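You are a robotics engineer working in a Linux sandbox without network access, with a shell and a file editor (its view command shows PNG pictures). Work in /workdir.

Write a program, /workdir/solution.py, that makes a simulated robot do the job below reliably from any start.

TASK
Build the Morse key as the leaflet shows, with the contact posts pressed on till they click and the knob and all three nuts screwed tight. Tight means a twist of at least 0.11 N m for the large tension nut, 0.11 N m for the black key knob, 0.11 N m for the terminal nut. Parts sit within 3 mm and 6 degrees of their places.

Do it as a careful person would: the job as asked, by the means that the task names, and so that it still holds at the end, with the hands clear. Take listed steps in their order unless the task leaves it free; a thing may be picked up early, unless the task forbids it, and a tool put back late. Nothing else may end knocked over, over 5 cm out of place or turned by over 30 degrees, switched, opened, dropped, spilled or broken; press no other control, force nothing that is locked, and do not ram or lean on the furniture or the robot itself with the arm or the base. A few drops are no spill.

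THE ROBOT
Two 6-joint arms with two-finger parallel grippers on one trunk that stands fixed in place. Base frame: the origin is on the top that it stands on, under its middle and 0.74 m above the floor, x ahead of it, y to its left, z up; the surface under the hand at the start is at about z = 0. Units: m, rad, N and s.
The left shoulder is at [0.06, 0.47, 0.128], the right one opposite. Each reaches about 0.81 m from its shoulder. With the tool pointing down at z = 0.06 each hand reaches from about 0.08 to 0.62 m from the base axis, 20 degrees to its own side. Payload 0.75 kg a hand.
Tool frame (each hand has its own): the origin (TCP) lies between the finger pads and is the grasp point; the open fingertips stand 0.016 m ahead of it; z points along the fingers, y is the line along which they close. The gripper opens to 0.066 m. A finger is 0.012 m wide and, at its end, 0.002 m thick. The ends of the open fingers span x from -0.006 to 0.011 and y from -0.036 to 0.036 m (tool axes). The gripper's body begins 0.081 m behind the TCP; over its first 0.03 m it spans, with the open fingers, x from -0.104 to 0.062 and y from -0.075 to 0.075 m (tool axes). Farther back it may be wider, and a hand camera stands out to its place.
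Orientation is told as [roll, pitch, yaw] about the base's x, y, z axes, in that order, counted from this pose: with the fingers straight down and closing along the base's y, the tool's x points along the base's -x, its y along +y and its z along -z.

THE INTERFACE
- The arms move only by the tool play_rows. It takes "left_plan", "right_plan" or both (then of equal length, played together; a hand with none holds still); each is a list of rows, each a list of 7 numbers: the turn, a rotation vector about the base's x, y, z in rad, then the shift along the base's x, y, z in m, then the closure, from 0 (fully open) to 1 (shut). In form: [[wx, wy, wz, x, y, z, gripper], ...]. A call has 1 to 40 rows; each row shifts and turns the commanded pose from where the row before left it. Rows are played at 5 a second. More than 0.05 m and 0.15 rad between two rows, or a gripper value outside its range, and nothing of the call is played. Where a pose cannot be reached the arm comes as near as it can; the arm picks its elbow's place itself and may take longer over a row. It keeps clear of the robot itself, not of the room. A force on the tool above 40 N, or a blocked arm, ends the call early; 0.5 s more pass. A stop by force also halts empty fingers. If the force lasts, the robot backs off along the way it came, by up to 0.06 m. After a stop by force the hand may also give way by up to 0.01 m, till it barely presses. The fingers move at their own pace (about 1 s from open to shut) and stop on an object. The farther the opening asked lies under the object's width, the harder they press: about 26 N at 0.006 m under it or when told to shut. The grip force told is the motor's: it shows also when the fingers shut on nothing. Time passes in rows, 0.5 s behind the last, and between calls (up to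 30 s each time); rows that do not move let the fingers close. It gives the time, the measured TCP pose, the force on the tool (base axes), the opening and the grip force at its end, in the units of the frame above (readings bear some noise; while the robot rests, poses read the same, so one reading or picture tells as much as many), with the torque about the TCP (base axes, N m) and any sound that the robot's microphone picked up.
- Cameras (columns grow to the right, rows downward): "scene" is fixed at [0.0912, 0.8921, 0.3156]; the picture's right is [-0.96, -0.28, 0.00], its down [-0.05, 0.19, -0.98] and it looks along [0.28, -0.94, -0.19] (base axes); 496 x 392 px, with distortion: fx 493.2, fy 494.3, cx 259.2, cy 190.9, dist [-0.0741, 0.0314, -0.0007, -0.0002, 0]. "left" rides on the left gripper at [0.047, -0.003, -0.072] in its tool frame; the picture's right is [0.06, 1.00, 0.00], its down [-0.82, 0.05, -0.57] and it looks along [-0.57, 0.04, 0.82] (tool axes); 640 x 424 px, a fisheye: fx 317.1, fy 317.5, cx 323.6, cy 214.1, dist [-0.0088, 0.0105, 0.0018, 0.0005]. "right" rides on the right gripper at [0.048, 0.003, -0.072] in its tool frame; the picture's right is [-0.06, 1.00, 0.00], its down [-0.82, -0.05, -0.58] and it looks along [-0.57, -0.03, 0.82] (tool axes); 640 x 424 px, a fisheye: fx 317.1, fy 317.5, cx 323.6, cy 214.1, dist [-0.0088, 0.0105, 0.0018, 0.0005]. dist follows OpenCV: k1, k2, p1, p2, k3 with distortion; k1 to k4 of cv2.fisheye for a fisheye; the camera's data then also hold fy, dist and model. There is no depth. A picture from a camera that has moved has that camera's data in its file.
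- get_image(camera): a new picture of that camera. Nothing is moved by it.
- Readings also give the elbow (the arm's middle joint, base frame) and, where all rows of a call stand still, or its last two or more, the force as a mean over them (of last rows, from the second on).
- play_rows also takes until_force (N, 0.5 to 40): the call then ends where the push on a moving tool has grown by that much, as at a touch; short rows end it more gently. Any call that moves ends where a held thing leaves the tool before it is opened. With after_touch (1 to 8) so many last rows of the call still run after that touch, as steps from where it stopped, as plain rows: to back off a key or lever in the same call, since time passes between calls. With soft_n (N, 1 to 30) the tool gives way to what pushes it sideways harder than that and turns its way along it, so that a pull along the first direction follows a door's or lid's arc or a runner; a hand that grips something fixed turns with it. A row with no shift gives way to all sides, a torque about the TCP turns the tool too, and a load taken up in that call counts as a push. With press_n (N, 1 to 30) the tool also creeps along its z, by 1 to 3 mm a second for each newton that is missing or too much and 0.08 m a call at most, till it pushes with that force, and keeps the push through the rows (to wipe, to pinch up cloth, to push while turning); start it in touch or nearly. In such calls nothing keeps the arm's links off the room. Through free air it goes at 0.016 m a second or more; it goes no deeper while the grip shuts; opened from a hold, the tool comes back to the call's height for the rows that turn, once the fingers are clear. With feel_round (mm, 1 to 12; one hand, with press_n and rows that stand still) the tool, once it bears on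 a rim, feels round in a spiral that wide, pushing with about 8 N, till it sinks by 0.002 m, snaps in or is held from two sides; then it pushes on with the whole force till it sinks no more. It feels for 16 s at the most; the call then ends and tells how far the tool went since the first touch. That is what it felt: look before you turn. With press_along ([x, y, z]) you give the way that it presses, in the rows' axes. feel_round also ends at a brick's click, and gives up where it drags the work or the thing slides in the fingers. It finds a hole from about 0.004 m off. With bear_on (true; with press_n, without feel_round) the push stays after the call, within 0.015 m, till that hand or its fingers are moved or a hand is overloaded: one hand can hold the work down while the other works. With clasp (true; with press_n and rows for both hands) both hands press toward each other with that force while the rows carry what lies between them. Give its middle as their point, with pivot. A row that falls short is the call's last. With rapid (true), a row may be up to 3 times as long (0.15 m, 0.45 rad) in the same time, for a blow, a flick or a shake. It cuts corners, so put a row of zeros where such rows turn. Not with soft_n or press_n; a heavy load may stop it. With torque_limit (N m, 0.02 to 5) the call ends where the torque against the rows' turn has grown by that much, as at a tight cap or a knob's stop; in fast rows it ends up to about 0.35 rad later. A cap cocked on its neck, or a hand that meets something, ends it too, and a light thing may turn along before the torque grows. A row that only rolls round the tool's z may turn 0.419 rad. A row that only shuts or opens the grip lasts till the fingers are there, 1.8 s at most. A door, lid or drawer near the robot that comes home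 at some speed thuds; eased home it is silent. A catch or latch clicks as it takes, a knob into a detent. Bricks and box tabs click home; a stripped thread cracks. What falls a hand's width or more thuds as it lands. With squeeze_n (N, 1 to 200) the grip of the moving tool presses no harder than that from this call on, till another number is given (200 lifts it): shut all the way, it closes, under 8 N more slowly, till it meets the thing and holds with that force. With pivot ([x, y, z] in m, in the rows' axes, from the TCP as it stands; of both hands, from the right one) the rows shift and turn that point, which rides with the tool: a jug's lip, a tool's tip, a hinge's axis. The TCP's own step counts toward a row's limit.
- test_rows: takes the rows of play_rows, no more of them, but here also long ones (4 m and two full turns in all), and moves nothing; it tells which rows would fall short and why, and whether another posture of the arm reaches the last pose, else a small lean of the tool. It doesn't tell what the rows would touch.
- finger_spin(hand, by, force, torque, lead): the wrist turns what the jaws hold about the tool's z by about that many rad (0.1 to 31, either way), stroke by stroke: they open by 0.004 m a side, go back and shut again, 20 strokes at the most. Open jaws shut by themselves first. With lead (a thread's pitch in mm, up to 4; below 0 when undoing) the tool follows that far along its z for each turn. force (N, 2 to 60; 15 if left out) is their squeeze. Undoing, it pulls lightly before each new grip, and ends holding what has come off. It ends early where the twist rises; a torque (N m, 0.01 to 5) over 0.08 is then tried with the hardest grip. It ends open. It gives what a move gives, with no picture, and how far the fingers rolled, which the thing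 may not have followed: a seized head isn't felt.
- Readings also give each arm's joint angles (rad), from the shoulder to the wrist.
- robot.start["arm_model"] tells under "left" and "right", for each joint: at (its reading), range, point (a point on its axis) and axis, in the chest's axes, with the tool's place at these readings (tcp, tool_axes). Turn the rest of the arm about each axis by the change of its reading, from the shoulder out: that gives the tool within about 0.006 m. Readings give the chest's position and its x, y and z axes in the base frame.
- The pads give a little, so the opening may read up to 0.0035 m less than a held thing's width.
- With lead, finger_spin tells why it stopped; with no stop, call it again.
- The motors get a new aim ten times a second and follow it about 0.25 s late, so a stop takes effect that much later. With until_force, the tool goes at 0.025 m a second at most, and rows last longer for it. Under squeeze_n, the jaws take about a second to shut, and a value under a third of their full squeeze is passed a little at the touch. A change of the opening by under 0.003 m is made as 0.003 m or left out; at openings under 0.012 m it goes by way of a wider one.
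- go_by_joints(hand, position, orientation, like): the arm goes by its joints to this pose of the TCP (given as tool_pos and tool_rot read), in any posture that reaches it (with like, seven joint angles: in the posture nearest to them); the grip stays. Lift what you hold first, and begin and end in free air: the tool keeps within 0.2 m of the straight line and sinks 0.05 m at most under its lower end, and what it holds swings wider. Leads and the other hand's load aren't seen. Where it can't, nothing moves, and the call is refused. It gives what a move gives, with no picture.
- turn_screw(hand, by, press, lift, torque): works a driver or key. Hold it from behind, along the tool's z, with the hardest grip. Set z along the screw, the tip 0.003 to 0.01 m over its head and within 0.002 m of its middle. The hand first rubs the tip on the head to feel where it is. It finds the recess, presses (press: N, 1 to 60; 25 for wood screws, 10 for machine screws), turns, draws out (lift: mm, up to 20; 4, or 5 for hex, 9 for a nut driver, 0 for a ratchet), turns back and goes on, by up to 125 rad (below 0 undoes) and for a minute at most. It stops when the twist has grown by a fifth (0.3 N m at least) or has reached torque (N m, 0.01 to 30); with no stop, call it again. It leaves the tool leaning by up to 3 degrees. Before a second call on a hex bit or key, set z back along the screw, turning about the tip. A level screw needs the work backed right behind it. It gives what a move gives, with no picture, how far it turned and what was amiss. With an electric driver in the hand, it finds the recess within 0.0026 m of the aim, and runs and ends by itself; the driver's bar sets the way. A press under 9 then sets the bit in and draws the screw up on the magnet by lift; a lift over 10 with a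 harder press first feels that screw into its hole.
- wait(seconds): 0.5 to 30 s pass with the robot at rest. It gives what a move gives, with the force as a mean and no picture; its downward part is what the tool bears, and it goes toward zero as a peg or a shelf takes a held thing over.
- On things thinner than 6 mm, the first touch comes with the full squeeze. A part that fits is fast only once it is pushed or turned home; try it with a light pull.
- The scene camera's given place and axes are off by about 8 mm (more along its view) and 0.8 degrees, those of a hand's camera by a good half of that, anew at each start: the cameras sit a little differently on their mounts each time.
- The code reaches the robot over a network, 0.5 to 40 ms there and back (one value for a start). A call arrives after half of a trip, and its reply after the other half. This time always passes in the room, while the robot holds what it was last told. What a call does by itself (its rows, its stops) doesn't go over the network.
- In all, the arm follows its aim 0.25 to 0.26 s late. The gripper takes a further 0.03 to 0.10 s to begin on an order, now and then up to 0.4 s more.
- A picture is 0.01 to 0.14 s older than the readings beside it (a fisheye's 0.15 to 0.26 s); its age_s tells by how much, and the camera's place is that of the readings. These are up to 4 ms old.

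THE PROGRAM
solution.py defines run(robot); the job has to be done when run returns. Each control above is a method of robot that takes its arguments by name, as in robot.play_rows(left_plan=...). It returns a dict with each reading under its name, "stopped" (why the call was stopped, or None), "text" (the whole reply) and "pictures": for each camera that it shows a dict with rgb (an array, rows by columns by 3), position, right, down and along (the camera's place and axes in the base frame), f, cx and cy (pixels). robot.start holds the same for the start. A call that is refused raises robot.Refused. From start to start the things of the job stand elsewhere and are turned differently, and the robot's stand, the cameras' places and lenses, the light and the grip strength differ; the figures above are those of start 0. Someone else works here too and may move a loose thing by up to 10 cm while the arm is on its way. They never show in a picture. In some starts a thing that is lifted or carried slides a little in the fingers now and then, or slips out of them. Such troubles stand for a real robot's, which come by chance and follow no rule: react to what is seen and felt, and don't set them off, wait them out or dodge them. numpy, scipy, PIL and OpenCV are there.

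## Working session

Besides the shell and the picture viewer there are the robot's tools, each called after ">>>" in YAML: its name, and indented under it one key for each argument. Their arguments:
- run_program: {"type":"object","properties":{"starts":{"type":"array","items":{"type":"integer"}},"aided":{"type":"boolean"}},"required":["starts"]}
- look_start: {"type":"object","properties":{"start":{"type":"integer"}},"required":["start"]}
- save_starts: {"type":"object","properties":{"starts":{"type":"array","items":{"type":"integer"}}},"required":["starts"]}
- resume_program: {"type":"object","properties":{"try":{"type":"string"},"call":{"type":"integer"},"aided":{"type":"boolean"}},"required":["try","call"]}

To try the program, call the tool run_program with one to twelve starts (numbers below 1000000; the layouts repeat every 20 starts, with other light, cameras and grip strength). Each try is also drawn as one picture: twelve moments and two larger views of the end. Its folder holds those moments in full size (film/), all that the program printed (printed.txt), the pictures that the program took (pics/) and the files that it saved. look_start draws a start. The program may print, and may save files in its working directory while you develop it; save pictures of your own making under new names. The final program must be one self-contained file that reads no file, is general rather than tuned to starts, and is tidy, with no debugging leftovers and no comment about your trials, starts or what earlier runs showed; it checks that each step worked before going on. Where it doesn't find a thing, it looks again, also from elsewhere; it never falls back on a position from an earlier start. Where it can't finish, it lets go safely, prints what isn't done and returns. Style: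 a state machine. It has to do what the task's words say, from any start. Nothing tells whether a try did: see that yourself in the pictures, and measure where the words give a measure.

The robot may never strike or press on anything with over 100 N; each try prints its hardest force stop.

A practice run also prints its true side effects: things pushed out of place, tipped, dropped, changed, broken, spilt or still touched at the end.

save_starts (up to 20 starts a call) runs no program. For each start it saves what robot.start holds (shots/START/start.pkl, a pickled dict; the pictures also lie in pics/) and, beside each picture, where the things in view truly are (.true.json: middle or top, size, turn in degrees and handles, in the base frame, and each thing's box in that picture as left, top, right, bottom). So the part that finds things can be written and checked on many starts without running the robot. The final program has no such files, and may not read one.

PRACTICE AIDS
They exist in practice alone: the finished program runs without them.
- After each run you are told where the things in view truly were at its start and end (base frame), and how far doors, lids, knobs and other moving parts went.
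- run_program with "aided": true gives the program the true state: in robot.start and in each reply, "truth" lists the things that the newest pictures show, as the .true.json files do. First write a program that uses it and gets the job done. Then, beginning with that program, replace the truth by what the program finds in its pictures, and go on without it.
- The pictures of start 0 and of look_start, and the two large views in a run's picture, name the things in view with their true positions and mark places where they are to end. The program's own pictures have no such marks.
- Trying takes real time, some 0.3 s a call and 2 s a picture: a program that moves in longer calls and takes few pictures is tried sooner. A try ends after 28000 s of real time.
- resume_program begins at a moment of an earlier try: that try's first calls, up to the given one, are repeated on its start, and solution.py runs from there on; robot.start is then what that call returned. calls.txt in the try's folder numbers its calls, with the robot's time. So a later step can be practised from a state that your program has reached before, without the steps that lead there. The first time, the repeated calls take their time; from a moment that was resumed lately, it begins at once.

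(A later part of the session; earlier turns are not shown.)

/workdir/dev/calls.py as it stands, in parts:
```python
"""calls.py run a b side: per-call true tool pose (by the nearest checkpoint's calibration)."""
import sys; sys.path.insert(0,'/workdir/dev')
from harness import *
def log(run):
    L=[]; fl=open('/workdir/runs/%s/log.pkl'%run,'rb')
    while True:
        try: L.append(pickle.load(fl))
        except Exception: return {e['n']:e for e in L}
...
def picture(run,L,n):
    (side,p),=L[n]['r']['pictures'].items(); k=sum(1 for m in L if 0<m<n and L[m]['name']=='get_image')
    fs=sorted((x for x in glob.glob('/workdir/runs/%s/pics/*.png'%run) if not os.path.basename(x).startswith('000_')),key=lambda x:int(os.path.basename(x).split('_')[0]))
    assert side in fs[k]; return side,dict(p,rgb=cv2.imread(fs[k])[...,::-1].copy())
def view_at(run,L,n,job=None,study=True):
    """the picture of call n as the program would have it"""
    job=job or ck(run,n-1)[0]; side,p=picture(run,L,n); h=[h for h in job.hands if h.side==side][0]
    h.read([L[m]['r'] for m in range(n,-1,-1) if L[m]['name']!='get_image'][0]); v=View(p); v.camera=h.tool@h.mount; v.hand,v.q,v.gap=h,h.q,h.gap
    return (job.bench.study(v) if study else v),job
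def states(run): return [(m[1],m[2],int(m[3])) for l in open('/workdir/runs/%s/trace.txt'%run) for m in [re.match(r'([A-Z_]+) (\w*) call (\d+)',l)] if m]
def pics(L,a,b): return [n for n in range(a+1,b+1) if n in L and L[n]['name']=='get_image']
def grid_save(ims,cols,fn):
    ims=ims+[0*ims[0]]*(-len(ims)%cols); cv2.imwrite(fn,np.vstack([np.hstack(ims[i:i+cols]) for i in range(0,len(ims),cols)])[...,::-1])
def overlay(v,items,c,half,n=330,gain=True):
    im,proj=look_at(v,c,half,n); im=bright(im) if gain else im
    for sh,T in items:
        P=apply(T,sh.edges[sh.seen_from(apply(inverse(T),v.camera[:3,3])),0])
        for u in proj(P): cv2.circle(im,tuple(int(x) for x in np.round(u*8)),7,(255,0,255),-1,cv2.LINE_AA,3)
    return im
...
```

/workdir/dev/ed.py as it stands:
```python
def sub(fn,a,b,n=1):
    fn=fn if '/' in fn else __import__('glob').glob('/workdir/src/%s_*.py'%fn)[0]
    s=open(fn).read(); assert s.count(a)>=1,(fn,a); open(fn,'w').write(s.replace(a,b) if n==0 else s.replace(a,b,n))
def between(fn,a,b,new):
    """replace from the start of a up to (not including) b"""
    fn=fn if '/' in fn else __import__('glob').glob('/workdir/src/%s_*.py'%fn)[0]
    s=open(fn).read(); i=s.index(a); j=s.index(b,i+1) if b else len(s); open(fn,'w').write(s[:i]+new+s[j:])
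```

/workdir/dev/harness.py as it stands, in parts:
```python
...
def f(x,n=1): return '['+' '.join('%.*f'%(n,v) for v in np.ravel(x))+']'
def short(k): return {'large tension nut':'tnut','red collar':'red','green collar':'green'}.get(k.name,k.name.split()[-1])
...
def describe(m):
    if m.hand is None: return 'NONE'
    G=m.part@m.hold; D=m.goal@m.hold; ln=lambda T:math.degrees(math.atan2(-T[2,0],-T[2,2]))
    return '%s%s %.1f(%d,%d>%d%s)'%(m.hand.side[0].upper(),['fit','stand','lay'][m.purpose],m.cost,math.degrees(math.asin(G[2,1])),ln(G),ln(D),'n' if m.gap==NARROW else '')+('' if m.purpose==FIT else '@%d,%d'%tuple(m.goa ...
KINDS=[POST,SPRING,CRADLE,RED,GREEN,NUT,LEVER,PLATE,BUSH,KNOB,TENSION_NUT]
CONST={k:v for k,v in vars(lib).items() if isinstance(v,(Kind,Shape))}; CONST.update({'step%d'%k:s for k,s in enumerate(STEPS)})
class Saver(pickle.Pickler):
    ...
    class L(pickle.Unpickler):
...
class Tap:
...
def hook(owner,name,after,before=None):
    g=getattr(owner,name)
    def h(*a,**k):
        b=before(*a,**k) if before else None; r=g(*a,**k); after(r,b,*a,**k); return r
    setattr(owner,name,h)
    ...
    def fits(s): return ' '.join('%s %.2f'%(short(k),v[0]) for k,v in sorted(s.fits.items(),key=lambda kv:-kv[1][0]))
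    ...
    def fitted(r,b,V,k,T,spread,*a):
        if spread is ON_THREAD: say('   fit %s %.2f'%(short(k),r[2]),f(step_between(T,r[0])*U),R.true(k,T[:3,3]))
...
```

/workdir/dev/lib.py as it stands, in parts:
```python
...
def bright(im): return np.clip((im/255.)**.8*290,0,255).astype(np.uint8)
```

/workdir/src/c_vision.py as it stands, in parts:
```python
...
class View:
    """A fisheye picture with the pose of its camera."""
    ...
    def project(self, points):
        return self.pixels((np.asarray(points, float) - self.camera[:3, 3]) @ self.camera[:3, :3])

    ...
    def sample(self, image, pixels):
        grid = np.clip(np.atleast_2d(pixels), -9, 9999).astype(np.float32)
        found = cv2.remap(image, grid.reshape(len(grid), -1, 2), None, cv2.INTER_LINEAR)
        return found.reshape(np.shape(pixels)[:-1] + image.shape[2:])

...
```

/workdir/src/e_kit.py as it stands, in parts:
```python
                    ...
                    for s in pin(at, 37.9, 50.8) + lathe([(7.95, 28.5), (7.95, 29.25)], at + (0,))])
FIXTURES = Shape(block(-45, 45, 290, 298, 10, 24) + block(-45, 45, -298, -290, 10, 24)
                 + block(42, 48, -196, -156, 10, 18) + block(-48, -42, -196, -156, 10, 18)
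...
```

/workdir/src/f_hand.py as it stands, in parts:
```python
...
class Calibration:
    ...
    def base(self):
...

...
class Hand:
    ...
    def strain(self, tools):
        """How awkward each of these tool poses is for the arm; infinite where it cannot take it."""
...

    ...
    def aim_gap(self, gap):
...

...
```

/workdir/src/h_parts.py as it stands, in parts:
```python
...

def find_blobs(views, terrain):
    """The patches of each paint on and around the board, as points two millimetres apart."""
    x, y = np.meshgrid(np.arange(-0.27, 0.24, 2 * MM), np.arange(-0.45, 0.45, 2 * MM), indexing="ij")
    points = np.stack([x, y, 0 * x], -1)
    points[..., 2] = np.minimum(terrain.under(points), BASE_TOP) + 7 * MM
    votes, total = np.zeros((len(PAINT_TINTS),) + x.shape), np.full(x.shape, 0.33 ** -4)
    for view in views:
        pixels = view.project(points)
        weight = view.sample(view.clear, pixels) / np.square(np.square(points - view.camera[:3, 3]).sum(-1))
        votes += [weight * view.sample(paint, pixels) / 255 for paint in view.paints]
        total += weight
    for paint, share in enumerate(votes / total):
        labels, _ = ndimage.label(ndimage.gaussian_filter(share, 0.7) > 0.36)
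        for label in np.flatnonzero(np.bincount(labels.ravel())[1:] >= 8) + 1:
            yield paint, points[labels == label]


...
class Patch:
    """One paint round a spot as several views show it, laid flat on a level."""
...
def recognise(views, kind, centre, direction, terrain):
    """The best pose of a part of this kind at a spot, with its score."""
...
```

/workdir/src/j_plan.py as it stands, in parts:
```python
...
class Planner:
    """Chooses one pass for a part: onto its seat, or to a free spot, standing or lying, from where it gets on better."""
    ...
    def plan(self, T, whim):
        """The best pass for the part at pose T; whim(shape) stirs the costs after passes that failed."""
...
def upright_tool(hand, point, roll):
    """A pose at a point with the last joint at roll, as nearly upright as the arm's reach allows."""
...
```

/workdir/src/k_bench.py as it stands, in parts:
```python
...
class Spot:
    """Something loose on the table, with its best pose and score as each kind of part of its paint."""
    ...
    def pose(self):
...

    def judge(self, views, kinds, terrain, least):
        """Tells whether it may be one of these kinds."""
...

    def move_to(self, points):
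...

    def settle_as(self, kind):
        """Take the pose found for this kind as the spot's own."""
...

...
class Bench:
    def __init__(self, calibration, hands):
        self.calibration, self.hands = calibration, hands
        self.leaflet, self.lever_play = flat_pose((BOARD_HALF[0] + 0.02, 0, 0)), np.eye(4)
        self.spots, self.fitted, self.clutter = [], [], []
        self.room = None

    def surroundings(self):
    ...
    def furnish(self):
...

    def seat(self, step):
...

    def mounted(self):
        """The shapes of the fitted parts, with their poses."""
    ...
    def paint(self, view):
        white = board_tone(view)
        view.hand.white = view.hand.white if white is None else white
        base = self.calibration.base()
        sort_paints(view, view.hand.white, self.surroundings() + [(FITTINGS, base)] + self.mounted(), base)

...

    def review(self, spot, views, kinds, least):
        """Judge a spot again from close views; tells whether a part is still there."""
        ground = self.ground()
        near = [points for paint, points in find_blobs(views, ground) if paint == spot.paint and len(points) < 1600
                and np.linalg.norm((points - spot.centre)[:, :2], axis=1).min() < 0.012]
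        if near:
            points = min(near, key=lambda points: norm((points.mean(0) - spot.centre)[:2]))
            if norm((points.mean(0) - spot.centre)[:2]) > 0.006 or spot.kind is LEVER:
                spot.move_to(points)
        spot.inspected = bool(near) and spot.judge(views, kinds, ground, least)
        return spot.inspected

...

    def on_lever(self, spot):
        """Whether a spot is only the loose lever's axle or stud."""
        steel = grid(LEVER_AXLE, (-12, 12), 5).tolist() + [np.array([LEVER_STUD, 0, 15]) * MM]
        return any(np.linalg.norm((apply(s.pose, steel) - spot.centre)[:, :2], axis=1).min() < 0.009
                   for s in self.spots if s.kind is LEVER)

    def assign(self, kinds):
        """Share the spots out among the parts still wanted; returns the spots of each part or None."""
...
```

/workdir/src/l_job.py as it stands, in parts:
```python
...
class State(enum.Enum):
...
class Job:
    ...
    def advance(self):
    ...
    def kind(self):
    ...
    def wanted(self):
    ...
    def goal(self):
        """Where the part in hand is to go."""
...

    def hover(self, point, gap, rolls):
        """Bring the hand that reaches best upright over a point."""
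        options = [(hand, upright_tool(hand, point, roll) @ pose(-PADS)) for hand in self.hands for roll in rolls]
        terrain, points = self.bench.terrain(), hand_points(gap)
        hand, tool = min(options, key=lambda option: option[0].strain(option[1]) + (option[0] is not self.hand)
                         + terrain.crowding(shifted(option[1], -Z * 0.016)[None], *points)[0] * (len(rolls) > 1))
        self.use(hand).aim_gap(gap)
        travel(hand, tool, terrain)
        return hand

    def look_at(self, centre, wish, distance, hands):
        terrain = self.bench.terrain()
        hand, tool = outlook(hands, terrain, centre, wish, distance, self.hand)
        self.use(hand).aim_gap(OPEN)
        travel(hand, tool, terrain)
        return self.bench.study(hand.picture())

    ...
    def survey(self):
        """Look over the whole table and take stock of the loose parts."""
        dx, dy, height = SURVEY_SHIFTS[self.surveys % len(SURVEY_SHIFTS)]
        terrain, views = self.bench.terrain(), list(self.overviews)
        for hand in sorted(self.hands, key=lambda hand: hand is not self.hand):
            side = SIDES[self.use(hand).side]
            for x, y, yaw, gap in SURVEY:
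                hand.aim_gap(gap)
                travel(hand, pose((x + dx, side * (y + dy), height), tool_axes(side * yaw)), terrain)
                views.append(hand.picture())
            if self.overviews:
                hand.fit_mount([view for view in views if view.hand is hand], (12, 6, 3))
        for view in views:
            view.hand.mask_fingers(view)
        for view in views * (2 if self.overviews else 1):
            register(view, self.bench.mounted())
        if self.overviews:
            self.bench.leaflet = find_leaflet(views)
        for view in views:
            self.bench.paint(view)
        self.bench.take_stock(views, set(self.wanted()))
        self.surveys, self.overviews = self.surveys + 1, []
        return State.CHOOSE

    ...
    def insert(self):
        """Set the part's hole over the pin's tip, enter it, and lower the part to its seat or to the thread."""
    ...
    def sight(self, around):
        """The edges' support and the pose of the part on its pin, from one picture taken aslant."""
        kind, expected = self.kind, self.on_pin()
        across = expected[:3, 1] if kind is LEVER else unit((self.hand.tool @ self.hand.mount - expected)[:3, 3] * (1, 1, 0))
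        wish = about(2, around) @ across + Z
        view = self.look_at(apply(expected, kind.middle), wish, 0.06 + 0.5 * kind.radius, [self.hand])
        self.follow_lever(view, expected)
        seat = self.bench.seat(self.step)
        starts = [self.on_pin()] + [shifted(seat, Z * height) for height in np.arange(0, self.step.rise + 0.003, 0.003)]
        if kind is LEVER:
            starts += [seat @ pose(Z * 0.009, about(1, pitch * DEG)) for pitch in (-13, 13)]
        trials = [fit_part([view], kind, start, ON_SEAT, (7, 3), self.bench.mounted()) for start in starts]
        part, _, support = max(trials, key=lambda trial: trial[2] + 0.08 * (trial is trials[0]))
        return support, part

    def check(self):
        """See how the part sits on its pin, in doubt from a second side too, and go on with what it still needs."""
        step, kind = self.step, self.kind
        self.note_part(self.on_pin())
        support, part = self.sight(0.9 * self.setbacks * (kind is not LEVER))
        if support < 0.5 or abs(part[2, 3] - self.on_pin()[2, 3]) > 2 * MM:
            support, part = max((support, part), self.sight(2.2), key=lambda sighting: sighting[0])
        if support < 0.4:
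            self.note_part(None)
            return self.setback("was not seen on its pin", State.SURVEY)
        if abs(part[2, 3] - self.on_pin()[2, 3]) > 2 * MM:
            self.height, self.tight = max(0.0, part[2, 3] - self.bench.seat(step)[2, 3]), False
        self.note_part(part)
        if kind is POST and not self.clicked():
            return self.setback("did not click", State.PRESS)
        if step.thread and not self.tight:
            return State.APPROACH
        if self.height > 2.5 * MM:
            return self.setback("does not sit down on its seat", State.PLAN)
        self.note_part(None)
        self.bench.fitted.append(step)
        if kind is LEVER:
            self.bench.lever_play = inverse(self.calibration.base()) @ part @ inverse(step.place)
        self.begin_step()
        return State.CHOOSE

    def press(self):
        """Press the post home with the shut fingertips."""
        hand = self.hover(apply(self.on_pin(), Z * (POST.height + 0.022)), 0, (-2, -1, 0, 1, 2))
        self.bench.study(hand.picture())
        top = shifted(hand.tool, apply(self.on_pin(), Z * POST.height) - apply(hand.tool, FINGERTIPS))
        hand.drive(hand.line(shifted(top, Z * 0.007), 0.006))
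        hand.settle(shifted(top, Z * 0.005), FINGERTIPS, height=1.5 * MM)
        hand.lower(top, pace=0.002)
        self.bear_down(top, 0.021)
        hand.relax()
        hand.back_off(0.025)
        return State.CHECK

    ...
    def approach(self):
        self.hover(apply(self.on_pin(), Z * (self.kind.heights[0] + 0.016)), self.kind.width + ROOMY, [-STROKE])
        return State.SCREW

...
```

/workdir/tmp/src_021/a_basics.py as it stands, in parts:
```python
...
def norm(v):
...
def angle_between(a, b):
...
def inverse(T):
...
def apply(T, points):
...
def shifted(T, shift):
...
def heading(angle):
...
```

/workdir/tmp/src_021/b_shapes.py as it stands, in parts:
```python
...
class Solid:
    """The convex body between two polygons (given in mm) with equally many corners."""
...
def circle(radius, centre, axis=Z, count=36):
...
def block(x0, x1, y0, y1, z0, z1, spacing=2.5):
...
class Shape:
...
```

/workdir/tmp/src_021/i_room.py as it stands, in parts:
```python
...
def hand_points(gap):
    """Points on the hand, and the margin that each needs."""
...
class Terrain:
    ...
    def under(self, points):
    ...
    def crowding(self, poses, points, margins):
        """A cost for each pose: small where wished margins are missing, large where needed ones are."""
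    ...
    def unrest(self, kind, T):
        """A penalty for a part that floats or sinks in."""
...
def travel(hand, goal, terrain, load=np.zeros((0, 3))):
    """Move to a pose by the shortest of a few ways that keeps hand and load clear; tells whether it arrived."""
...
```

```bash
cd /workdir; python - <<'EOF'
import sys; sys.path.insert(0,'/workdir/dev')
from ed import *
between('l','    def hover(','    def look_at(self','''    def hover(self, point, gap, rolls):
        """Bring the hand that reaches a point best upright over it, with its last joint at the roomiest of these rolls."""
        terrain, options = self.bench.terrain(self.spot), []
        for hand in self.hands:
            tools = np.array([upright_tool(hand, point, roll) for roll in rolls]) @ pose(-PADS)
            costs = hand.strain(tools) + terrain.crowding(tools, *hand_points(gap)) + (hand is not self.hand)
            options.append((costs.min(), hand, tools[costs.argmin()]))
        _, hand, tool = min(options, key=lambda option: option[0])
        self.use(hand).aim_gap(gap)
        travel(hand, shifted(tool, Z * 0.016), self.bench.terrain())
        return hand

''')
sub('l','Z * (POST.height + 0.022)), 0,','Z * (POST.height + 0.003)), 0,')
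sub('l','Z * (self.kind.heights[0] + 0.016)), self.kind.width + ROOMY','Z * self.kind.heights[0]), self.kind.width + ROOMY')
sub('l',"0.06 + 0.5 * kind.radius, [self.hand])","0.06 + 0.5 * kind.radius, self.hands if around else [self.hand])")
EOF
cat > dev/replay.py <<'EOF'
"""replay.py run...: LOCATE+SURVEY from a log's pictures, then the plans for all steps."""
import sys; sys.path.insert(0,'/workdir/dev')
from calls import *
class Replay:
    class Refused(Exception): pass
    def __init__(s,run,first=0):
        s.run,s.L=run,log(run); s.P=pics(s.L,first,99999); s.start=dict(s.L[0]['r']); s.truth=[]
        s.start['pictures']={c:dict(p,rgb=np.zeros((424,640,3),np.uint8)) for c,p in s.start['pictures'].items()}
    def play_rows(s,**kw): return dict([s.L[m]['r'] for m in range(s.P[0],-1,-1) if s.L[m]['name']!='get_image'][0],stopped=None)
    def get_image(s,camera):
        n=s.P.pop(0); side,p=picture(s.run,s.L,n); assert side==camera; s.truth+=s.L[n]['r'].get('truth',[]); return dict(pictures={side:p},text='')
def surveyed(run):
    R=Replay(run); job=Job(R)
    while job.state is not State.CHOOSE: job.advance()
    kit=[np.array([*t['centre'][:2],0]) for t in R.truth if 'board' in t['name']][0]
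    return job,[dict(t,centre=np.array(t['centre'])-kit) for t in R.truth if t['name'] in [k.name for k in KINDS]]
def plans(job,TR,show=5):
    b=job.bench; found=b.assign([s.kind for s in STEPS]); n=0
    for s in b.spots:
        if s not in found: print('   extra',short(s.kind),'%.2f'%s.fits[s.kind][0],f(s.centre*1e3,0))
    for step,spot in zip(STEPS,found):
        k=step.kind
        if spot is None: print('   MISSING',k.name); b.fitted.append(step); continue
        near=min(TR,key=lambda t:norm((t['centre']-spot.centre)[:2])); e=(apply(spot.pose,Z*k.height/2)-near['centre'])*1e3; tl=angle_between(spot.pose[:3,2],Z)/DEG; tt=near['tilt']
        if k.two_way: tl,tt=min(tl,180-tl),min(tt,180-tt)
        note='' if k.name==near['name'] and norm(e)<3.5 and abs(tl-tt)<9 else ' BAD %s %s tilt %d/%d'%(near['name'],e.round(1),tl,tt)
        pl=Planner(job.hands,b.terrain(spot),k,b.seat(step),step.rise); T=spot.pose; txt=[]; worst=0
        for _ in range(5):
            m=pl.plan(T,np.zeros); txt.append(describe(m)); n+=1
            if m.hand is None or m.purpose==FIT: break
            T=m.goal.copy(); T[2,3]-=(apply(T,k.shape.corners)[:,2].min()-.01)
        if note or len(txt)>2 or m.cost>show or (k is not POST and len(txt)>1 and float(txt[0].split()[1].split('(')[0])>20): print('   %-6s'%short(k),f(spot.centre[:2]*1e3,0),'t%d'%tl,' '.join(txt),note)
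        b.spots.remove(spot); b.fitted.append(step)
    print('   passes',n)
if __name__=='__main__':
    for run in sys.argv[1:]:
        job,TR=surveyed(run); print(run,len(job.bench.spots),'spots',len(job.bench.clutter),'robot',f(job.calibration.numbers[:2]*1e3,0)); plans(job,TR,9)
EOF
(python dev/replay.py 021_start{0,4,5,6,8,10} > tmp/pa.txt 2>&1 &  python dev/replay.py 021_start{11,12,13,14,18,19} > tmp/pb.txt 2>&1; wait); cat tmp/pa.txt tmp/pb.txt
```

```text
021_start0 15 spots 1 robot [-367 -31]
   extra red 0.56 [41 -30 35]
   extra green 0.63 [42 41 35]
   post   [39 176] t90 Lstand 9.6(0,-42>48)@0,150 Lfit 0.1(0,0>0)  BAD contact post [1.7 3.4 0. ] tilt 90/91
   passes 15
021_start4 15 spots 1 robot [-366 69]
   extra green 0.65 [43 41 35]
   extra red 0.59 [40 -30 35]
   post   [115 -132] t89 Rlay 18.3(0,-5>-5)@78,-111 Rstand 10.3(0,-36>54)@-84,-120 Rfit 0.1(0,0>0) 
   post   [113 37] t90 Rlay 21.2(-9,0>0)@50,-81 Rstand 10.5(0,-42>48)@0,-90 Rfit 0.0(0,0>0) 
   nut    [-172 37] t179 Rlay 37.6(0,-35>53)@-89,-116 Rstand 10.6(0,-36>54)@-112,0 Rfit 0.6(0,6>6) 
   passes 20
021_start5 16 spots 1 robot [-318 68]
   extra green 0.48 [41 40 35]
   extra red 0.35 [41 -46 35]
   extra red 0.63 [40 -30 35]
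   post   [175 -60] t89 Rlay 26.2(-19,5>5n)@112,-19 Rstand 10.4(0,-42>48)@84,-90 Rfit 0.3(0,-3>-3)  BAD contact post [ 3.7 -2.1  0.1] tilt 89/90
   post   [150 -127] t46 Rfit 6.1(-7,-39>6n)  BAD contact post [ 0.8 -5.7  0.7] tilt 46/143
   passes 16
021_start6 15 spots 1 robot [-312 70]
   extra red 0.69 [40 -31 35]
   extra red 0.51 [42 -45 35]
   red    [-62 -299] t89 Rstand 12.4(9,54>-36)@0,-150 Rfit 0.6(0,6>6)  BAD red collar [ 0.9 -0.2  2.5] tilt 89/0
   lever  [106 -246] t0 Rfit 24.1(0,0>0n)  BAD brass key lever [  1.5  -3.6 -10. ] tilt 0/0
   passes 18
021_start8 14 spots 1 robot [-315 -30]
   extra red 0.54 [40 -30 35]
   post   [161 77] t89 Llay 41.2(19,0>0n)@22,141 Lstand 10.1(0,-42>48)@-28,90 Lfit 0.0(0,0>0) 
   tnut   [-155 54] t90 Llay 18.1(0,-5>-6)@-89,86 Lstand 9.5(0,48>-42)@-84,90 Lfit 0.0(0,0>0) 
   passes 18
021_start10 15 spots 1 robot [-365 -29]
   extra red 0.54 [41 -37 35]
   extra green 0.39 [43 43 35]
   post   [105 11] t90 Llay 21.7(-9,0>0)@50,81 Lstand 10.0(0,-42>48)@28,90 Lfit 0.3(0,-3>-3) 
   post   [105 -122] t90 Rlay 18.9(0,-5>-6)@-45,-90 Lstand 10.4(0,-42>48)@28,90 Lfit 0.3(0,6>6) 
   passes 18
021_start11 14 spots 1 robot [-313 70]
   extra red 0.64 [40 -30 35]
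   post   [160 200] t89 Lstand 16.3(-9,-29>59)@-84,90 Rfit 0.3(0,-3>-3)  BAD contact post [ 2.   0.7 -2.9] tilt 89/143
   post   [98 128] t89 Llay 18.7(0,-12>-12)@-47,84 Rstand 10.0(0,-42>48)@0,90 Rfit 0.0(0,0>0) 
   passes 18
021_start12 17 spots 1 robot [-370 -80]
   extra spring 0.56 [-35 333 7]
   extra red 0.30 [41 -44 35]
   extra red 0.56 [40 -29 35]
   extra spring 0.48 [-210 353 7]
   post   [77 76] t90 Llay 21.8(0,29>29)@-36,84 Lstand 9.8(0,-42>48)@0,90 Lfit 0.3(0,6>6) 
   post   [73 51] t128 Llay 18.4(0,20>-17)@-8,84 Lstand 9.4(0,-42>48)@0,90 Lfit 0.0(0,0>0)  BAD contact post [ -3.4 -24.2  20.3] tilt 128/91
   spring [38 111] t89 Lstand 12.4(0,-36>54)@0,90 Lfit 1.0(0,0>0)  BAD contact post [ 0.6 -0.7 -1.3] tilt 89/89
   green  [52 312] t89 Llay 25.6(-9,24>24n)@53,214 Lstand 10.6(0,-36>54)@84,240 Lfit 0.0(0,0>0) 
   nut    [-137 191] t90 Lstand 9.9(0,48>-42)@-112,150 Lfit 0.3(0,6>6)  BAD terminal nut [0.9 1.7 1.4] tilt 90/0
   passes 23
021_start13 15 spots 1 robot [-316 -28]
   extra red 0.40 [40 -31 35]
   extra post 0.74 [39 -50 35]
   post   [152 146] t179 Llay 21.8(0,-36>53)@92,275 Lstand 10.7(0,-36>54)@-28,90 Lfit 0.0(0,0>0) 
   passes 16
021_start14 15 spots 1 robot [-365 15]
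   extra red 0.45 [40 -31 35]
   extra red 0.39 [39 -45 35]
   passes 17
021_start18 16 spots 1 robot [-317 122]
   extra red 0.60 [41 -39 35]
   extra green 0.72 [42 36 35]
   extra cradle 0.54 [50 -50 35]
   spring [-157 109] t0 Rfit 1.0(0,0>0)  BAD coil spring [2.9 1.2 4. ] tilt 0/90
   red    [-137 -63] t0 Rfit 25.1(0,12>12) 
   nut    [-164 227] t179 Llay 37.6(0,-36>53)@-89,183 Rstand 9.7(0,42>-48)@-56,90 Rfit 0.0(0,0>0) 
   nut    [-133 56] t89 Rstand 9.6(0,-35>54)@-112,-30 Rfit 0.0(0,0>0)  BAD terminal nut [ 0.2 -1.5  1.4] tilt 89/0
   passes 19
021_start19 16 spots 1 robot [-317 -26]
   extra post 0.71 [20 84 17]
   extra green 0.64 [42 42 35]
   extra red 0.64 [40 -30 35]
   post   [62 -76] t90 Rlay 18.2(0,5>6)@50,-81 Rstand 9.6(0,-42>48)@56,-90 Rfit 0.1(0,0>0) 
   post   [52 -53] t90 Rlay 20.9(0,23>24)@-33,81 Lstand 10.1(0,-42>48)@-28,90 Lfit 0.0(0,0>0)  BAD contact post [-8.7 21.1 18.5] tilt 90/91
   passes 18
```

```bash
cd /workdir; for s in 6 12 18 19; do grep -m1 stock runs/021_start$s/trace.txt; done; cat > tmp/o5.py <<'EOF'
import sys; sys.path.insert(0,'/workdir/dev')
from replay import *
R=Replay('021_start19'); job=Job(R); V=[]
hook(Bench,'take_stock',lambda r,b,B,views,k:V.extend(views))
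while job.state is not State.CHOOSE: job.advance()
x,y=np.meshgrid(np.arange(-90,90,.3),np.arange(-65,65,.3)); P=apply(job.calibration.base(),np.stack([x,y,0*x+28.4],-1)*MM)
ims=[]
V.sort(key=lambda v:norm(v.camera[:3,3]))
for v in V[:2]:
    px=v.project(P); im=v.sample(v.rgb,px); ims+=[bright(im),np.uint8(im*(0.3+0.7*v.sample(v.clear,px)[...,None]))]
grid_save(ims,2,'/workdir/tmp/o.png')
EOF
python tmp/o5.py
```

```text
   stock 1 lever 0.75 [104 -242]; cradle 1.13 [124 220]; plate 1.12 [61 -242]; knob 0.93 [-22 -225]; tnut 1.17 [-25 -94]; post 0.71 [120 21]; nut 0.94 [-123 29]; post 0.77 [150 67]; spring 0.95 [-10 -152]; red 0.82 [-63 -301]; green 1.02 [-95 251]; bush 1.07 [-131 197]; nut 0.51 [-160 155]
   stock 1 lever 1.04 [-6 -175]; cradle 1.12 [128 -50]; plate 1.18 [62 -241]; tnut 1.21 [137 -248]; knob 0.71 [171 -316]; post 0.87 [76 76]; nut 1.05 [-84 197]; post 0.72 [37 112]; green 0.90 [52 313]; bush 1.12 [-49 207]; red 1.13 [-99 -145]; nut 0.66 [-136 190]; bush 0.55 [-35 333]; nut 0.70 [71 49]
   stock 1 lever 0.92 [-46 -149]; cradle 1.14 [36 -94]; plate 1.18 [61 -242]; knob 0.94 [-6 -203]; tnut 1.17 [77 -296]; post 0.82 [134 150]; post 0.75 [124 99]; nut 0.67 [-134 55]; bush 1.12 [45 244]; green 1.19 [-2 224]; red 1.18 [-137 -64]; nut 0.89 [-164 228]; bush 0.35 [-160 108]; cradle 0.62 [48 -50]
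   stock 1 lever 1.02 [-34 -132]; cradle 1.13 [101 177]; plate 1.18 [62 -242]; knob 0.45 [-199 -430]; knob 0.83 [122 -284]; tnut 1.17 [-108 -36]; post 0.77 [62 -75]; nut 1.03 [-15 138]; nut 1.04 [-0 237]; post 0.66 [20 84]; spring 0.95 [-111 43]; green 1.00 [-87 263]; bush 1.13 [-124 214]; red 1.02 [-72 -314]; spring 0.52 [52 -49]
```

View /workdir/tmp/o.png

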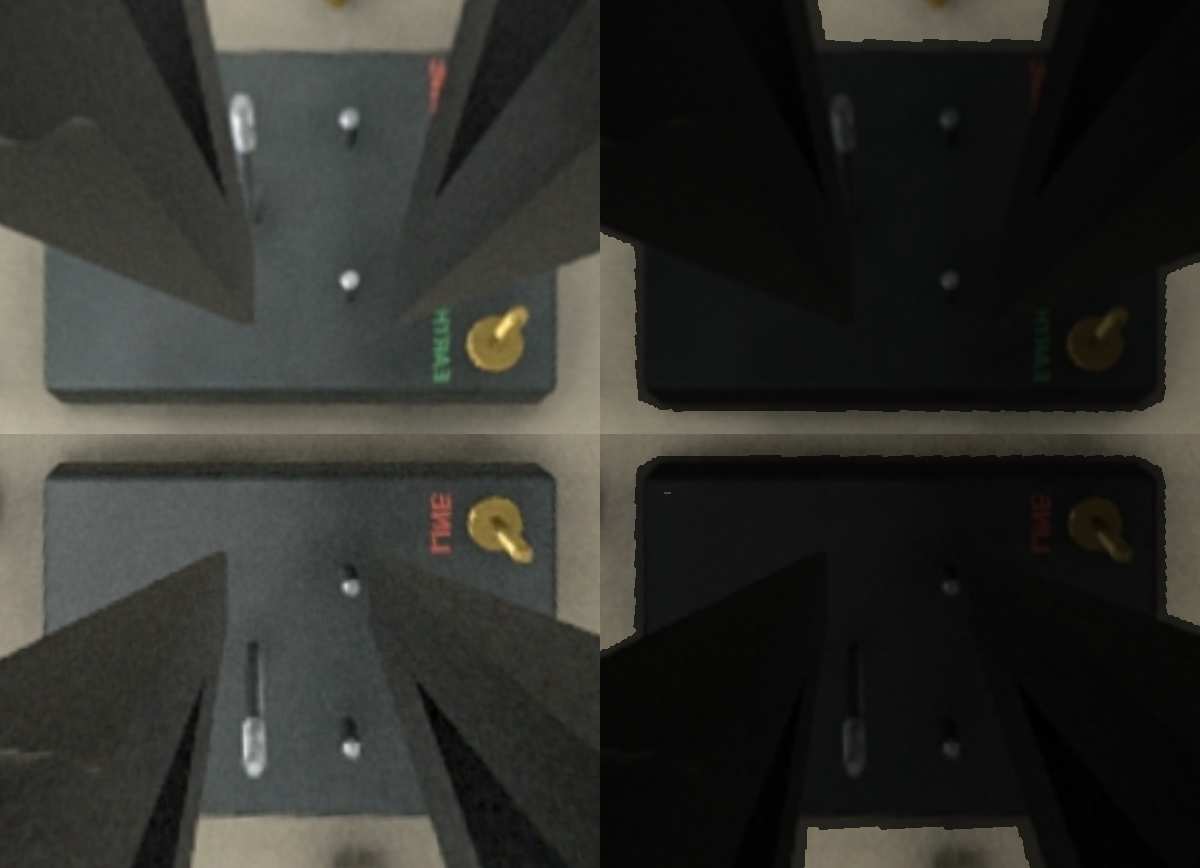

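```bash
cd /workdir; python - <<'EOF'
import sys; sys.path.insert(0,'/workdir/dev')
from ed import *
sub('e','FIXTURES = Shape(','''MARKINGS = Shape(block(37, 45.5, -49, -27, 28, 28.5) + block(37, 45.5, 25, 51, 28, 28.5) + pin(ROD, 28.4, 61)
                 + [s for at in (FRONT_PIN, REAR_PIN, LINE, EARTH) + CRADLE_PINS for s in pin(at, 28.4, 38)])
FIXTURES = Shape(''')
between('h','def find_blobs(','    votes, total','''def find_blobs(views, terrain, searched):
    """The patches of each paint at the places that are to be searched, as points two millimetres apart."""
    x, y = np.meshgrid(np.arange(-0.27, 0.24, 2 * MM), np.arange(-0.45, 0.45, 2 * MM), indexing="ij")
    points = np.stack([x, y, 0 * x], -1)
    points[..., 2] = np.minimum(terrain.under(points), BASE_TOP) + 7 * MM
''')
sub('h','enumerate(votes / total):','enumerate(votes / total * searched(points)):')
sub('k','[(FITTINGS, base)] + self.mounted(), base)','[(FITTINGS, base), (MARKINGS, base)] + self.mounted(), base)')
sub('k','        self.room = None\n','        self.room, self.stray = None, None\n')
between('k','    def review(','    def on_lever(','''    def on_base(self, points):
        return (np.abs(apply(inverse(self.calibration.base()), points)[..., :2]) < BASE_HALF).all(-1)

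    def blobs(self, views, ground):
        """The base's top is searched only while a part has gone astray."""
        return find_blobs(views, ground, lambda points: ~self.on_base(points) | (self.stray is not None))

    def review(self, spot, views, kinds, least):
        """Judge a spot again from close views; tells whether a part is still there."""
        ground = self.ground()
        near = [points for paint, points in self.blobs(views, ground) if paint == spot.paint and len(points) < 1600
                and np.linalg.norm((points - spot.centre)[:, :2], axis=1).min() < 0.012]
        if near:
            points = min(near, key=lambda points: norm((points.mean(0) - spot.centre)[:2]))
            if norm((points.mean(0) - spot.centre)[:2]) > 0.006 or spot.kind is LEVER:
                spot.move_to(points)
        spot.inspected = bool(near) and spot.judge(views, kinds, ground, least)
        if spot.inspected:
            spot.settle_as(spot.kind)
            self.spots = [other for other in self.spots if other is spot or norm(other.centre - spot.centre) > 0.008]
        return spot.inspected

    def take_stock(self, views, kinds):
        """Find all loose parts of these kinds; large things of a part's paint are kept as clutter."""
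        self.spots, self.clutter = [], []
        self.furnish()
        ground = self.ground()
        for paint, points in sorted(self.blobs(views, ground), key=lambda blob: -len(blob[1])):
            spot = Spot(paint)
            spot.move_to(points)
            likely = [self.stray] if self.on_base(spot.centre) else kinds
            if len(points) > 800:
                outline = cv2.convexHull(np.float32(points[:, :2] / MM))[:, 0]
                if paint != GREY:
                    self.clutter.append(Shape([Solid(np.insert(outline, 2, 0, 1), np.insert(outline, 2, 70, 1), 50)]))
            elif all(likely) and not self.on_lever(spot) and spot.judge(views, likely, ground, LEAST_SCORE):
                self.spots.append(spot)
        self.furnish()

    def add_fitted(self, step, T):
        if step.kind is LEVER:
            self.lever_play = inverse(self.calibration.base()) @ T @ inverse(step.place)
        self.fitted.append(step)
        self.spots, self.stray = [spot for spot in self.spots if not self.on_base(spot.centre)], None

''')
sub('l','''        self.bench.fitted.append(step)
        if kind is LEVER:
            self.bench.lever_play = inverse(self.calibration.base()) @ part @ inverse(step.place)
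''','''        self.bench.add_fitted(step, part)
''')
sub('l','''        self.bench.take_stock(views, set(self.wanted()))
''','''        self.bench.stray = self.kind if self.surveys else None
        self.bench.take_stock(views, set(self.wanted()))
''')
EOF
(python dev/replay.py 021_start{0,4,5,6,8,10} > tmp/pa.txt 2>&1 &  python dev/replay.py 021_start{11,12,13,14,18,19} > tmp/pb.txt 2>&1; wait); cat tmp/pa.txt tmp/pb.txt | grep -v "^   post.*0) *$"
```

```text
021_start0 13 spots 1 robot [-367 -31]
   post   [39 176] t90 Lstand 9.6(0,-42>48)@0,150 Lfit 0.1(0,0>0)  BAD contact post [1.7 3.4 0. ] tilt 90/91
   passes 15
021_start4 13 spots 1 robot [-366 69]
   nut    [-172 37] t179 Rlay 37.6(0,-35>53)@-89,-116 Rstand 10.6(0,-36>54)@-112,0 Rfit 0.6(0,6>6) 
   passes 20
021_start5 13 spots 1 robot [-318 68]
   post   [175 -60] t89 Rlay 26.2(-19,5>5n)@112,-19 Rstand 10.4(0,-42>48)@84,-90 Rfit 0.3(0,-3>-3)  BAD contact post [ 3.7 -2.1  0.1] tilt 89/90
   post   [150 -127] t46 Rfit 6.1(-7,-39>6n)  BAD contact post [ 0.8 -5.7  0.7] tilt 46/143
   passes 16
021_start6 13 spots 1 robot [-312 70]
   red    [-62 -299] t89 Rstand 11.9(9,54>-36)@0,-150 Rfit 0.0(0,0>0)  BAD red collar [ 0.9 -0.2  2.5] tilt 89/0
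   lever  [106 -246] t0 Rfit 24.1(0,0>0n)  BAD brass key lever [  1.5  -3.6 -10. ] tilt 0/0
   passes 18
021_start8 13 spots 1 robot [-315 -30]
   tnut   [-155 54] t90 Llay 18.1(0,-5>-6)@-89,86 Lstand 9.5(0,48>-42)@-84,90 Lfit 0.0(0,0>0) 
   passes 18
021_start10 13 spots 1 robot [-365 -29]
   post   [105 11] t90 Llay 21.7(-9,0>0)@50,81 Lstand 10.0(0,-42>48)@28,90 Lfit 0.3(0,-3>-3) 
   post   [105 -122] t90 Rlay 18.9(0,-5>-6)@-45,-90 Lstand 10.4(0,-42>48)@28,90 Lfit 0.3(0,6>6) 
   passes 18
021_start11 13 spots 1 robot [-313 70]
   post   [160 200] t89 Lstand 16.3(-9,-29>59)@-84,90 Rfit 0.3(0,-3>-3)  BAD contact post [ 2.   0.7 -2.9] tilt 89/143
   passes 18
021_start12 14 spots 1 robot [-370 -80]
   extra spring 0.48 [-210 353 7]
   post   [77 76] t90 Llay 19.2(0,23>24)@-8,84 Lstand 9.9(0,-42>48)@0,90 Lfit 0.3(0,6>6) 
   spring [-33 333] t89 Lstand 33.0(-9,41>-48)@28,210 Lfit 1.0(0,0>0) 
   green  [52 312] t89 Llay 25.6(-9,24>24n)@53,214 Lstand 10.6(0,-36>54)@84,240 Lfit 0.0(0,0>0) 
   nut    [-137 191] t90 Lstand 9.9(0,48>-42)@-112,150 Lfit 0.3(0,6>6)  BAD terminal nut [0.9 1.7 1.4] tilt 90/0
   passes 22
021_start13 13 spots 1 robot [-316 -28]
   passes 16
021_start14 13 spots 1 robot [-365 15]
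   passes 17
021_start18 13 spots 1 robot [-317 122]
   spring [-157 109] t0 Rfit 1.0(0,0>0)  BAD coil spring [2.9 1.2 4. ] tilt 0/90
   nut    [-164 227] t179 Llay 37.6(0,-36>53)@-89,183 Rstand 9.7(0,42>-48)@-56,90 Rfit 0.0(0,0>0) 
   nut    [-133 56] t89 Rstand 9.6(0,-35>54)@-112,-30 Rfit 0.0(0,0>0)  BAD terminal nut [ 0.2 -1.5  1.4] tilt 89/0
   passes 19
021_start19 13 spots 1 robot [-317 -26]
   passes 17
```

```bash
cd /workdir; grep -E "^(PLAN|INSPECT)|review|plan|SETBACK" runs/021_start12/trace.txt | head -14 | cut -c1-170; cat > tmp/o6.py <<'EOF'
import sys; sys.path.insert(0,'/workdir/dev')
from replay import *
R=Replay('021_start6'); job=Job(R); V=[]
hook(Bench,'take_stock',lambda r,b,B,views,k:V.extend(views))
while job.state is not State.CHOOSE: job.advance()
g=job.bench.ground()
for paint,points in job.bench.blobs(V,g):
    if paint==BRASS and 200<len(points)<800 and points.mean(0)[1]<-.2:
        s=Spot(paint); s.move_to(points); print(len(points),f(s.centre*1e3),s.direction/DEG)
        hook(Patch,'agreement',lambda r,b,p,k,P:print('  agree %.2f'%r,lie(k,P[0]),'unrest %.2f'%g.unrest(k,P[0])))
        hook(lib,'fit_part',lambda r,b,V,k,T,sp,*a:print('fit %.2f'%r[2],len(V),lie(k,T),'>',lie(k,r[0]),sp is FLAT,end=''))
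        print(recognise(V,LEVER,s.centre,s.direction,g)[0])
print([t for t in R.truth if 'lever' in t['name']][-1])
EOF
python tmp/o6.py
```

```text
INSPECT spring call 30 sim 39 real 115 cpu 20
   review False nut 0.70 bush 0.63 spring 0.60 post 0.42 knob 0.21 [70.2 52.8 33.9] t90 d147 true [-35 333 6] t90 y-6
INSPECT spring call 35 sim 71 real 150 cpu 21
   review True bush 0.59 post 0.54 spring 0.53 nut 0.44 knob -1.00 [-34.5 334.4 8.0] t90 d-6 true [-49 206 14] t0 y126
PLAN spring call 39 sim 82 real 167 cpu 21
   plan Lstand 17.3(0,-29>59)@-112,150
   plan_on Lstand 10.8(0,-34>55)@-28,240
PLAN spring call 55 sim 111 real 219 cpu 22
   plan Lfit 1.0(0,0>0)
INSPECT cradle call 80 sim 144 real 284 cpu 23
   review True cradle 1.12 tnut 0.37 lever 0.09 [124.5 -53.2 26.4] t0 d93 true [124 -54 27] t0 y-177
PLAN cradle call 85 sim 157 real 306 cpu 25
   plan Lfit 1.5(0,17>18)
   SETBACK the brass bearing cradle did not go onto its pin
549 [103.7 -242.2 16.1] 87.85458252062992
fit 0.38 1 [106.0 -244.5 12.0] t0 d-92 > [106.2 -242.9 12.0] t0 d-93 True  agree 0.76 [107.0 -244.4 8.0] t0 d-93 unrest 0.20
fit 0.49 1 [106.0 -244.5 12.0] t0 d-92 > [105.1 -244.4 12.0] t11 d-92 False  agree 0.74 [105.0 -244.3 12.3] t11 d-92 unrest 0.20
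fit 0.60 1 [103.0 -244.4 13.3] t30 d88 > [104.6 -244.3 14.6] t9 d88 False  agree 0.98 [104.5 -244.0 15.3] t9 d88 unrest 0.19
fit 0.52 1 [106.0 -244.5 12.0] t0 d88 > [105.5 -245.6 12.0] t0 d87 True  agree 0.98 [104.6 -243.8 16.6] t0 d87 unrest 0.11
fit 0.65 1 [106.0 -244.5 12.0] t0 d88 > [104.9 -244.7 13.4] t10 d87 False  agree 0.98 [104.6 -244.1 14.8] t10 d87 unrest 0.19
fit 0.47 1 [107.8 -244.6 13.3] t30 d-92 > [104.9 -244.1 14.3] t8 d-93 False  agree 0.74 [104.8 -243.9 14.6] t8 d-93 unrest 0.19
fit 0.50 1 [103.0 -244.4 13.3] t30 d-92 > [104.7 -243.5 12.9] t16 d-93 False  agree 0.73 [104.9 -243.8 12.1] t16 d-93 unrest 0.20
fit 0.64 1 [107.8 -244.6 13.3] t30 d88 > [104.7 -244.3 14.7] t9 d87 False  agree 0.98 [104.6 -244.1 15.3] t9 d87 unrest 0.18
fit 0.40 1 [103.7 -241.1 22.0] t0 d-92 > [103.8 -237.5 22.0] t0 d-93 True  agree 0.70 [104.0 -237.8 21.2] t0 d-93 unrest 0.00
fit 0.48 1 [103.7 -241.1 22.0] t0 d-92 > [103.4 -237.9 21.1] t13 d-94 False  agree 0.67 [103.4 -237.9 21.2] t13 d-94 unrest 0.19
0.7393860378429304
{'name': 'brass key lever', 'centre': [0.424, -0.312, 0.022], 'size': [0.034, 0.14, 0.024], 'yaw': -3.0, 'tilt': 0, 'foot_top_z': [0.01, 0.034]}
```

```bash
cd /workdir; python - <<'EOF'
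import sys; sys.path.insert(0,'/workdir/dev')
from ed import *
between('h','    if kind is LEVER:\n        around','    patch = Patch(nearest','''    if kind is LEVER:
        heights = terrain.under(centre + np.outer(np.linspace(-reach, reach, 40), heading(direction)))
        heights = heights[heights >= heights[17:23].min()]
    else:
        heights = terrain.under(centre + np.vstack([circle(share * reach, np.zeros(3)) for share in (0.3, 0.6, 1)]))
    levels = [level for level in LEVELS if np.abs(heights - level).min() < 0.6 * MM] or [BOARD_TOP]
''')
EOF
cat > dev/reviews.py <<'EOF'
"""Collects the close views of all INSPECT states of some runs (tmp/insp.pkl), and judges them with the present code."""
import sys; sys.path.insert(0,'/workdir/dev')
from calls import *
def bench_of(job):
    b=Bench(job.calibration,job.hands); b.leaflet,b.clutter=job.bench.leaflet,job.bench.clutter
    b.fitted=[s for s in job.bench.fitted if isinstance(s,Step)]; b.lever_play=getattr(job.bench,'lever_play',np.eye(4)); b.furnish(); return b
def load(fn):
    class L(pickle.Unpickler):
        def persistent_load(s,k): return CONST.get(k)
    return L(open(fn,'rb')).load()
def cases(run):
    L=log(run); S=states(run)
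    for (st,name,a),(_,_,b) in zip(S,S[1:]):
        if st!='INSPECT': continue
        job,ex=load('/workdir/runs/%s/ck/%04d_INSPECT.pkl'%(run,a)); job.bench=bench_of(job)
        P=pics(L,a,b); T=[dict(t,centre=np.array(t['centre'])-ex['kit']) for n in P for t in L[n]['r'].get('truth',[]) if t['name'] in [k.name for k in KINDS]]
        yield name,a,job,(lambda:[view_at(run,L,n,job)[0] for n in P]),T
if __name__=='__main__':
    names=sys.argv[2].split(',') if len(sys.argv)>2 else None
    for run in sys.argv[1].split(','):
        for name,a,job,views,T in cases(run):
            if names and name not in names: continue
            s=job.spot; job.bench.spots=[s]; ok=job.bench.review(s,views(),KINDS,0.2); t=min(T,key=lambda t:norm((t['centre']-s.centre)[:2]),default=None)
            if not ok: print(run,name,a,'nothing'); continue
            k=[k for k in KINDS if k.name==t['name']][0]; sc,P=s.fits.get(k,(0,np.eye(4))); e=(apply(P,Z*k.height/2)-t['centre'])*1e3; tl=angle_between(P[:3,2],Z)/DEG; tt=t['tilt']
            if k.two_way: tl,tt=min(tl,180-tl),min(tt,180-tt)
            other=max([v[0] for kk,v in s.fits.items() if kk is not k],default=0)
            if sc<.68 or other>sc-.05 or norm(e)>2.5 or abs(tl-tt)>6: print(run,name,a,short(k),'t%d/%d'%(tl,tt),f(e),' '.join('%s %.2f'%(short(k),v[0]) for k,v in sorted(s.fits.items(),key=lambda kv:-kv[1][0])))
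EOF
(python dev/reviews.py 021_start0,021_start4,021_start5,021_start6,021_start8,021_start10 > tmp/pa.txt 2>&1 &  python dev/reviews.py 021_start11,021_start12,021_start13,021_start14,021_start18,021_start19 > tmp/pb.txt 2>&1; wait); cat tmp/pa.txt tmp/pb.txt
```

```text
021_start0 plate 207 nothing
021_start0 plate 211 nothing
021_start5 red 157 red t0/0 [1.3 -3.4 -0.2] red 1.03
021_start6 post 48 post t90/90 [-1.2 -3.4 0.0] post 0.81 nut 0.68 spring 0.66 bush 0.58 knob 0.41
021_start8 knob 453 nothing
021_start8 knob 458 nothing
021_start8 knob 475 nothing
021_start8 knob 492 nothing
021_start8 knob 510 nothing
021_start8 knob 529 nothing
021_start8 knob 546 nothing
021_start8 knob 575 knob t89/64 [0.4 -0.7 1.8] knob 0.72 post 0.22
021_start11 post 102 post t133/143 [0.3 -0.1 -0.7] post 0.60 spring 0.55 bush 0.44 nut 0.35 knob 0.27
021_start12 spring 30 nothing
021_start12 spring 35 spring t89/90 [0.0 0.0 -0.3] spring 0.67 bush 0.58 post 0.57 nut 0.44
021_start13 post 37 post t179/180 [4.8 -0.9 10.1] spring 0.62 post 0.59 nut 0.36 bush 0.21
021_start18 spring 30 spring t89/90 [1.2 -1.2 -0.3] nut 0.51 spring 0.48 post 0.45 bush 0.42
021_start18 lever 93 lever t35/29 [-0.4 -1.4 -1.2] lever 0.96 tnut 0.38 cradle 0.35
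021_start19 post 36 nothing
021_start19 post 93 nothing
021_start19 nut 263 nut t0/0 [-0.4 2.4 -0.5] nut 1.03 post 0.59 spring 0.45 bush 0.44
```

```bash
cd /workdir; for p in "0 plate" "13 post" "18 spring" "19 post"; do set -- $p; grep -A4 "^INSPECT $2" runs/021_start$1/trace.txt | grep -E "INSPECT|review" | cut -c1-150; done; cat > tmp/o7.py <<'EOF'
import sys; sys.path.insert(0,'/workdir/dev')
from reviews import *
ims=[]
for run,call in(('021_start13',37),('021_start18',30),('021_start12',35)):
    for name,a,job,views,T in cases(run):
        if a!=call: continue
        s=job.spot; job.bench.spots=[s]; V=views(); job.bench.review(s,V,KINDS,0.2); k=POST if name=='post' else SPRING; P=s.fits[k][1]
        for v in V:
            ims.append(overlay(v,[(k.shape,P)],apply(P,k.middle),.022,260)); w=View.__new__(View); vars(w).update(vars(v)); w.rgb=np.dstack([v.paints[GREY]*v.clear]*3); ims.append(overlay(w,[],apply(P,k.middle),.022,260,False))
grid_save(ims,4,'/workdir/tmp/o.png')
EOF
python tmp/o7.py
```

```text
INSPECT plate call 129 sim 194 real 383 cpu 23
   review True plate 1.14 [60.2 -239.8 20.2] t0 d-164 true [60 -240 20] t0 y-90
INSPECT plate call 207 sim 304 real 565 cpu 35
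   review True plate 0.62 [-52.3 44.0 29.6] t56 d-141 true [-52 44 30] t180 y68
INSPECT plate call 211 sim 320 real 583 cpu 36
   review True plate 0.85 [-51.8 44.2 30.2] t0 d-74 true [-52 44 30] t180 y68
INSPECT post call 30 sim 39 real 154 cpu 25
   review True post 0.86 spring 0.64 nut 0.32 bush 0.26 knob -0.09 [152.6 146.2 10.1] t180 d-13 true [152 146 10] t180 y-4
INSPECT post call 37 sim 86 real 204 cpu 27
   review True post 0.86 spring 0.64 nut 0.36 bush 0.22 knob -0.08 [152.7 146.3 10.1] t180 d12 true [152 146 10] t180 y-4
INSPECT post call 61 sim 123 real 272 cpu 29
   review True post 0.93 spring 0.69 nut 0.63 bush 0.50 knob -1.00 [-83.7 121.1 17.0] t90 d-1 true [-84 119 17] t90 y89
INSPECT post call 109 sim 190 real 398 cpu 31
   review True post 0.86 spring 0.72 nut 0.60 bush 0.44 knob 0.22 [47.9 -75.6 17.0] t90 d-57 true [48 -75 17] t91 y-56
INSPECT spring call 30 sim 40 real 131 cpu 22
   review True nut 0.51 spring 0.45 post 0.43 bush 0.38 knob -1.00 [-157.3 106.1 8.2] t90 d-160 true [-133 57 17] t0 y-27
INSPECT post call 30 sim 39 real 118 cpu 22
   review True post 1.00 spring 0.72 nut 0.72 bush 0.44 knob 0.30 [61.8 -74.7 17.0] t90 d113 true [61 -74 17] t91 y113
INSPECT post call 36 sim 76 real 165 cpu 24
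   review False post 1.00 spring 0.72 nut 0.72 bush 0.44 knob 0.30 [61.8 -74.7 17.0] t90 d113 true [118 -84 17] t90 y29
INSPECT post call 40 sim 88 real 181 cpu 24
   review True spring 0.92 post 0.56 nut 0.49 bush 0.36 knob -1.00 [-111.2 44.2 19.9] t0 d114 true [-111 44 20] t0 y115
INSPECT post call 45 sim 103 real 203 cpu 25
   review True post 0.98 nut 0.64 spring 0.64 bush 0.47 knob -1.00 [18.9 84.5 17.0] t90 d177 true [19 84 17] t91 y177
INSPECT post call 93 sim 169 real 327 cpu 27
   review False spring 0.52 nut 0.48 bush 0.47 post 0.37 knob 0.23 [56.7 -58.9 17.1] t168 d-157 true [118 -84 17] t90 y29
INSPECT post call 122 sim 212 real 412 cpu 38
   review True post 0.99 nut 0.69 spring 0.64 bush 0.46 knob -1.00 [118.5 -84.2 17.0] t90 d121 true [118 -84 17] t90 y29
```

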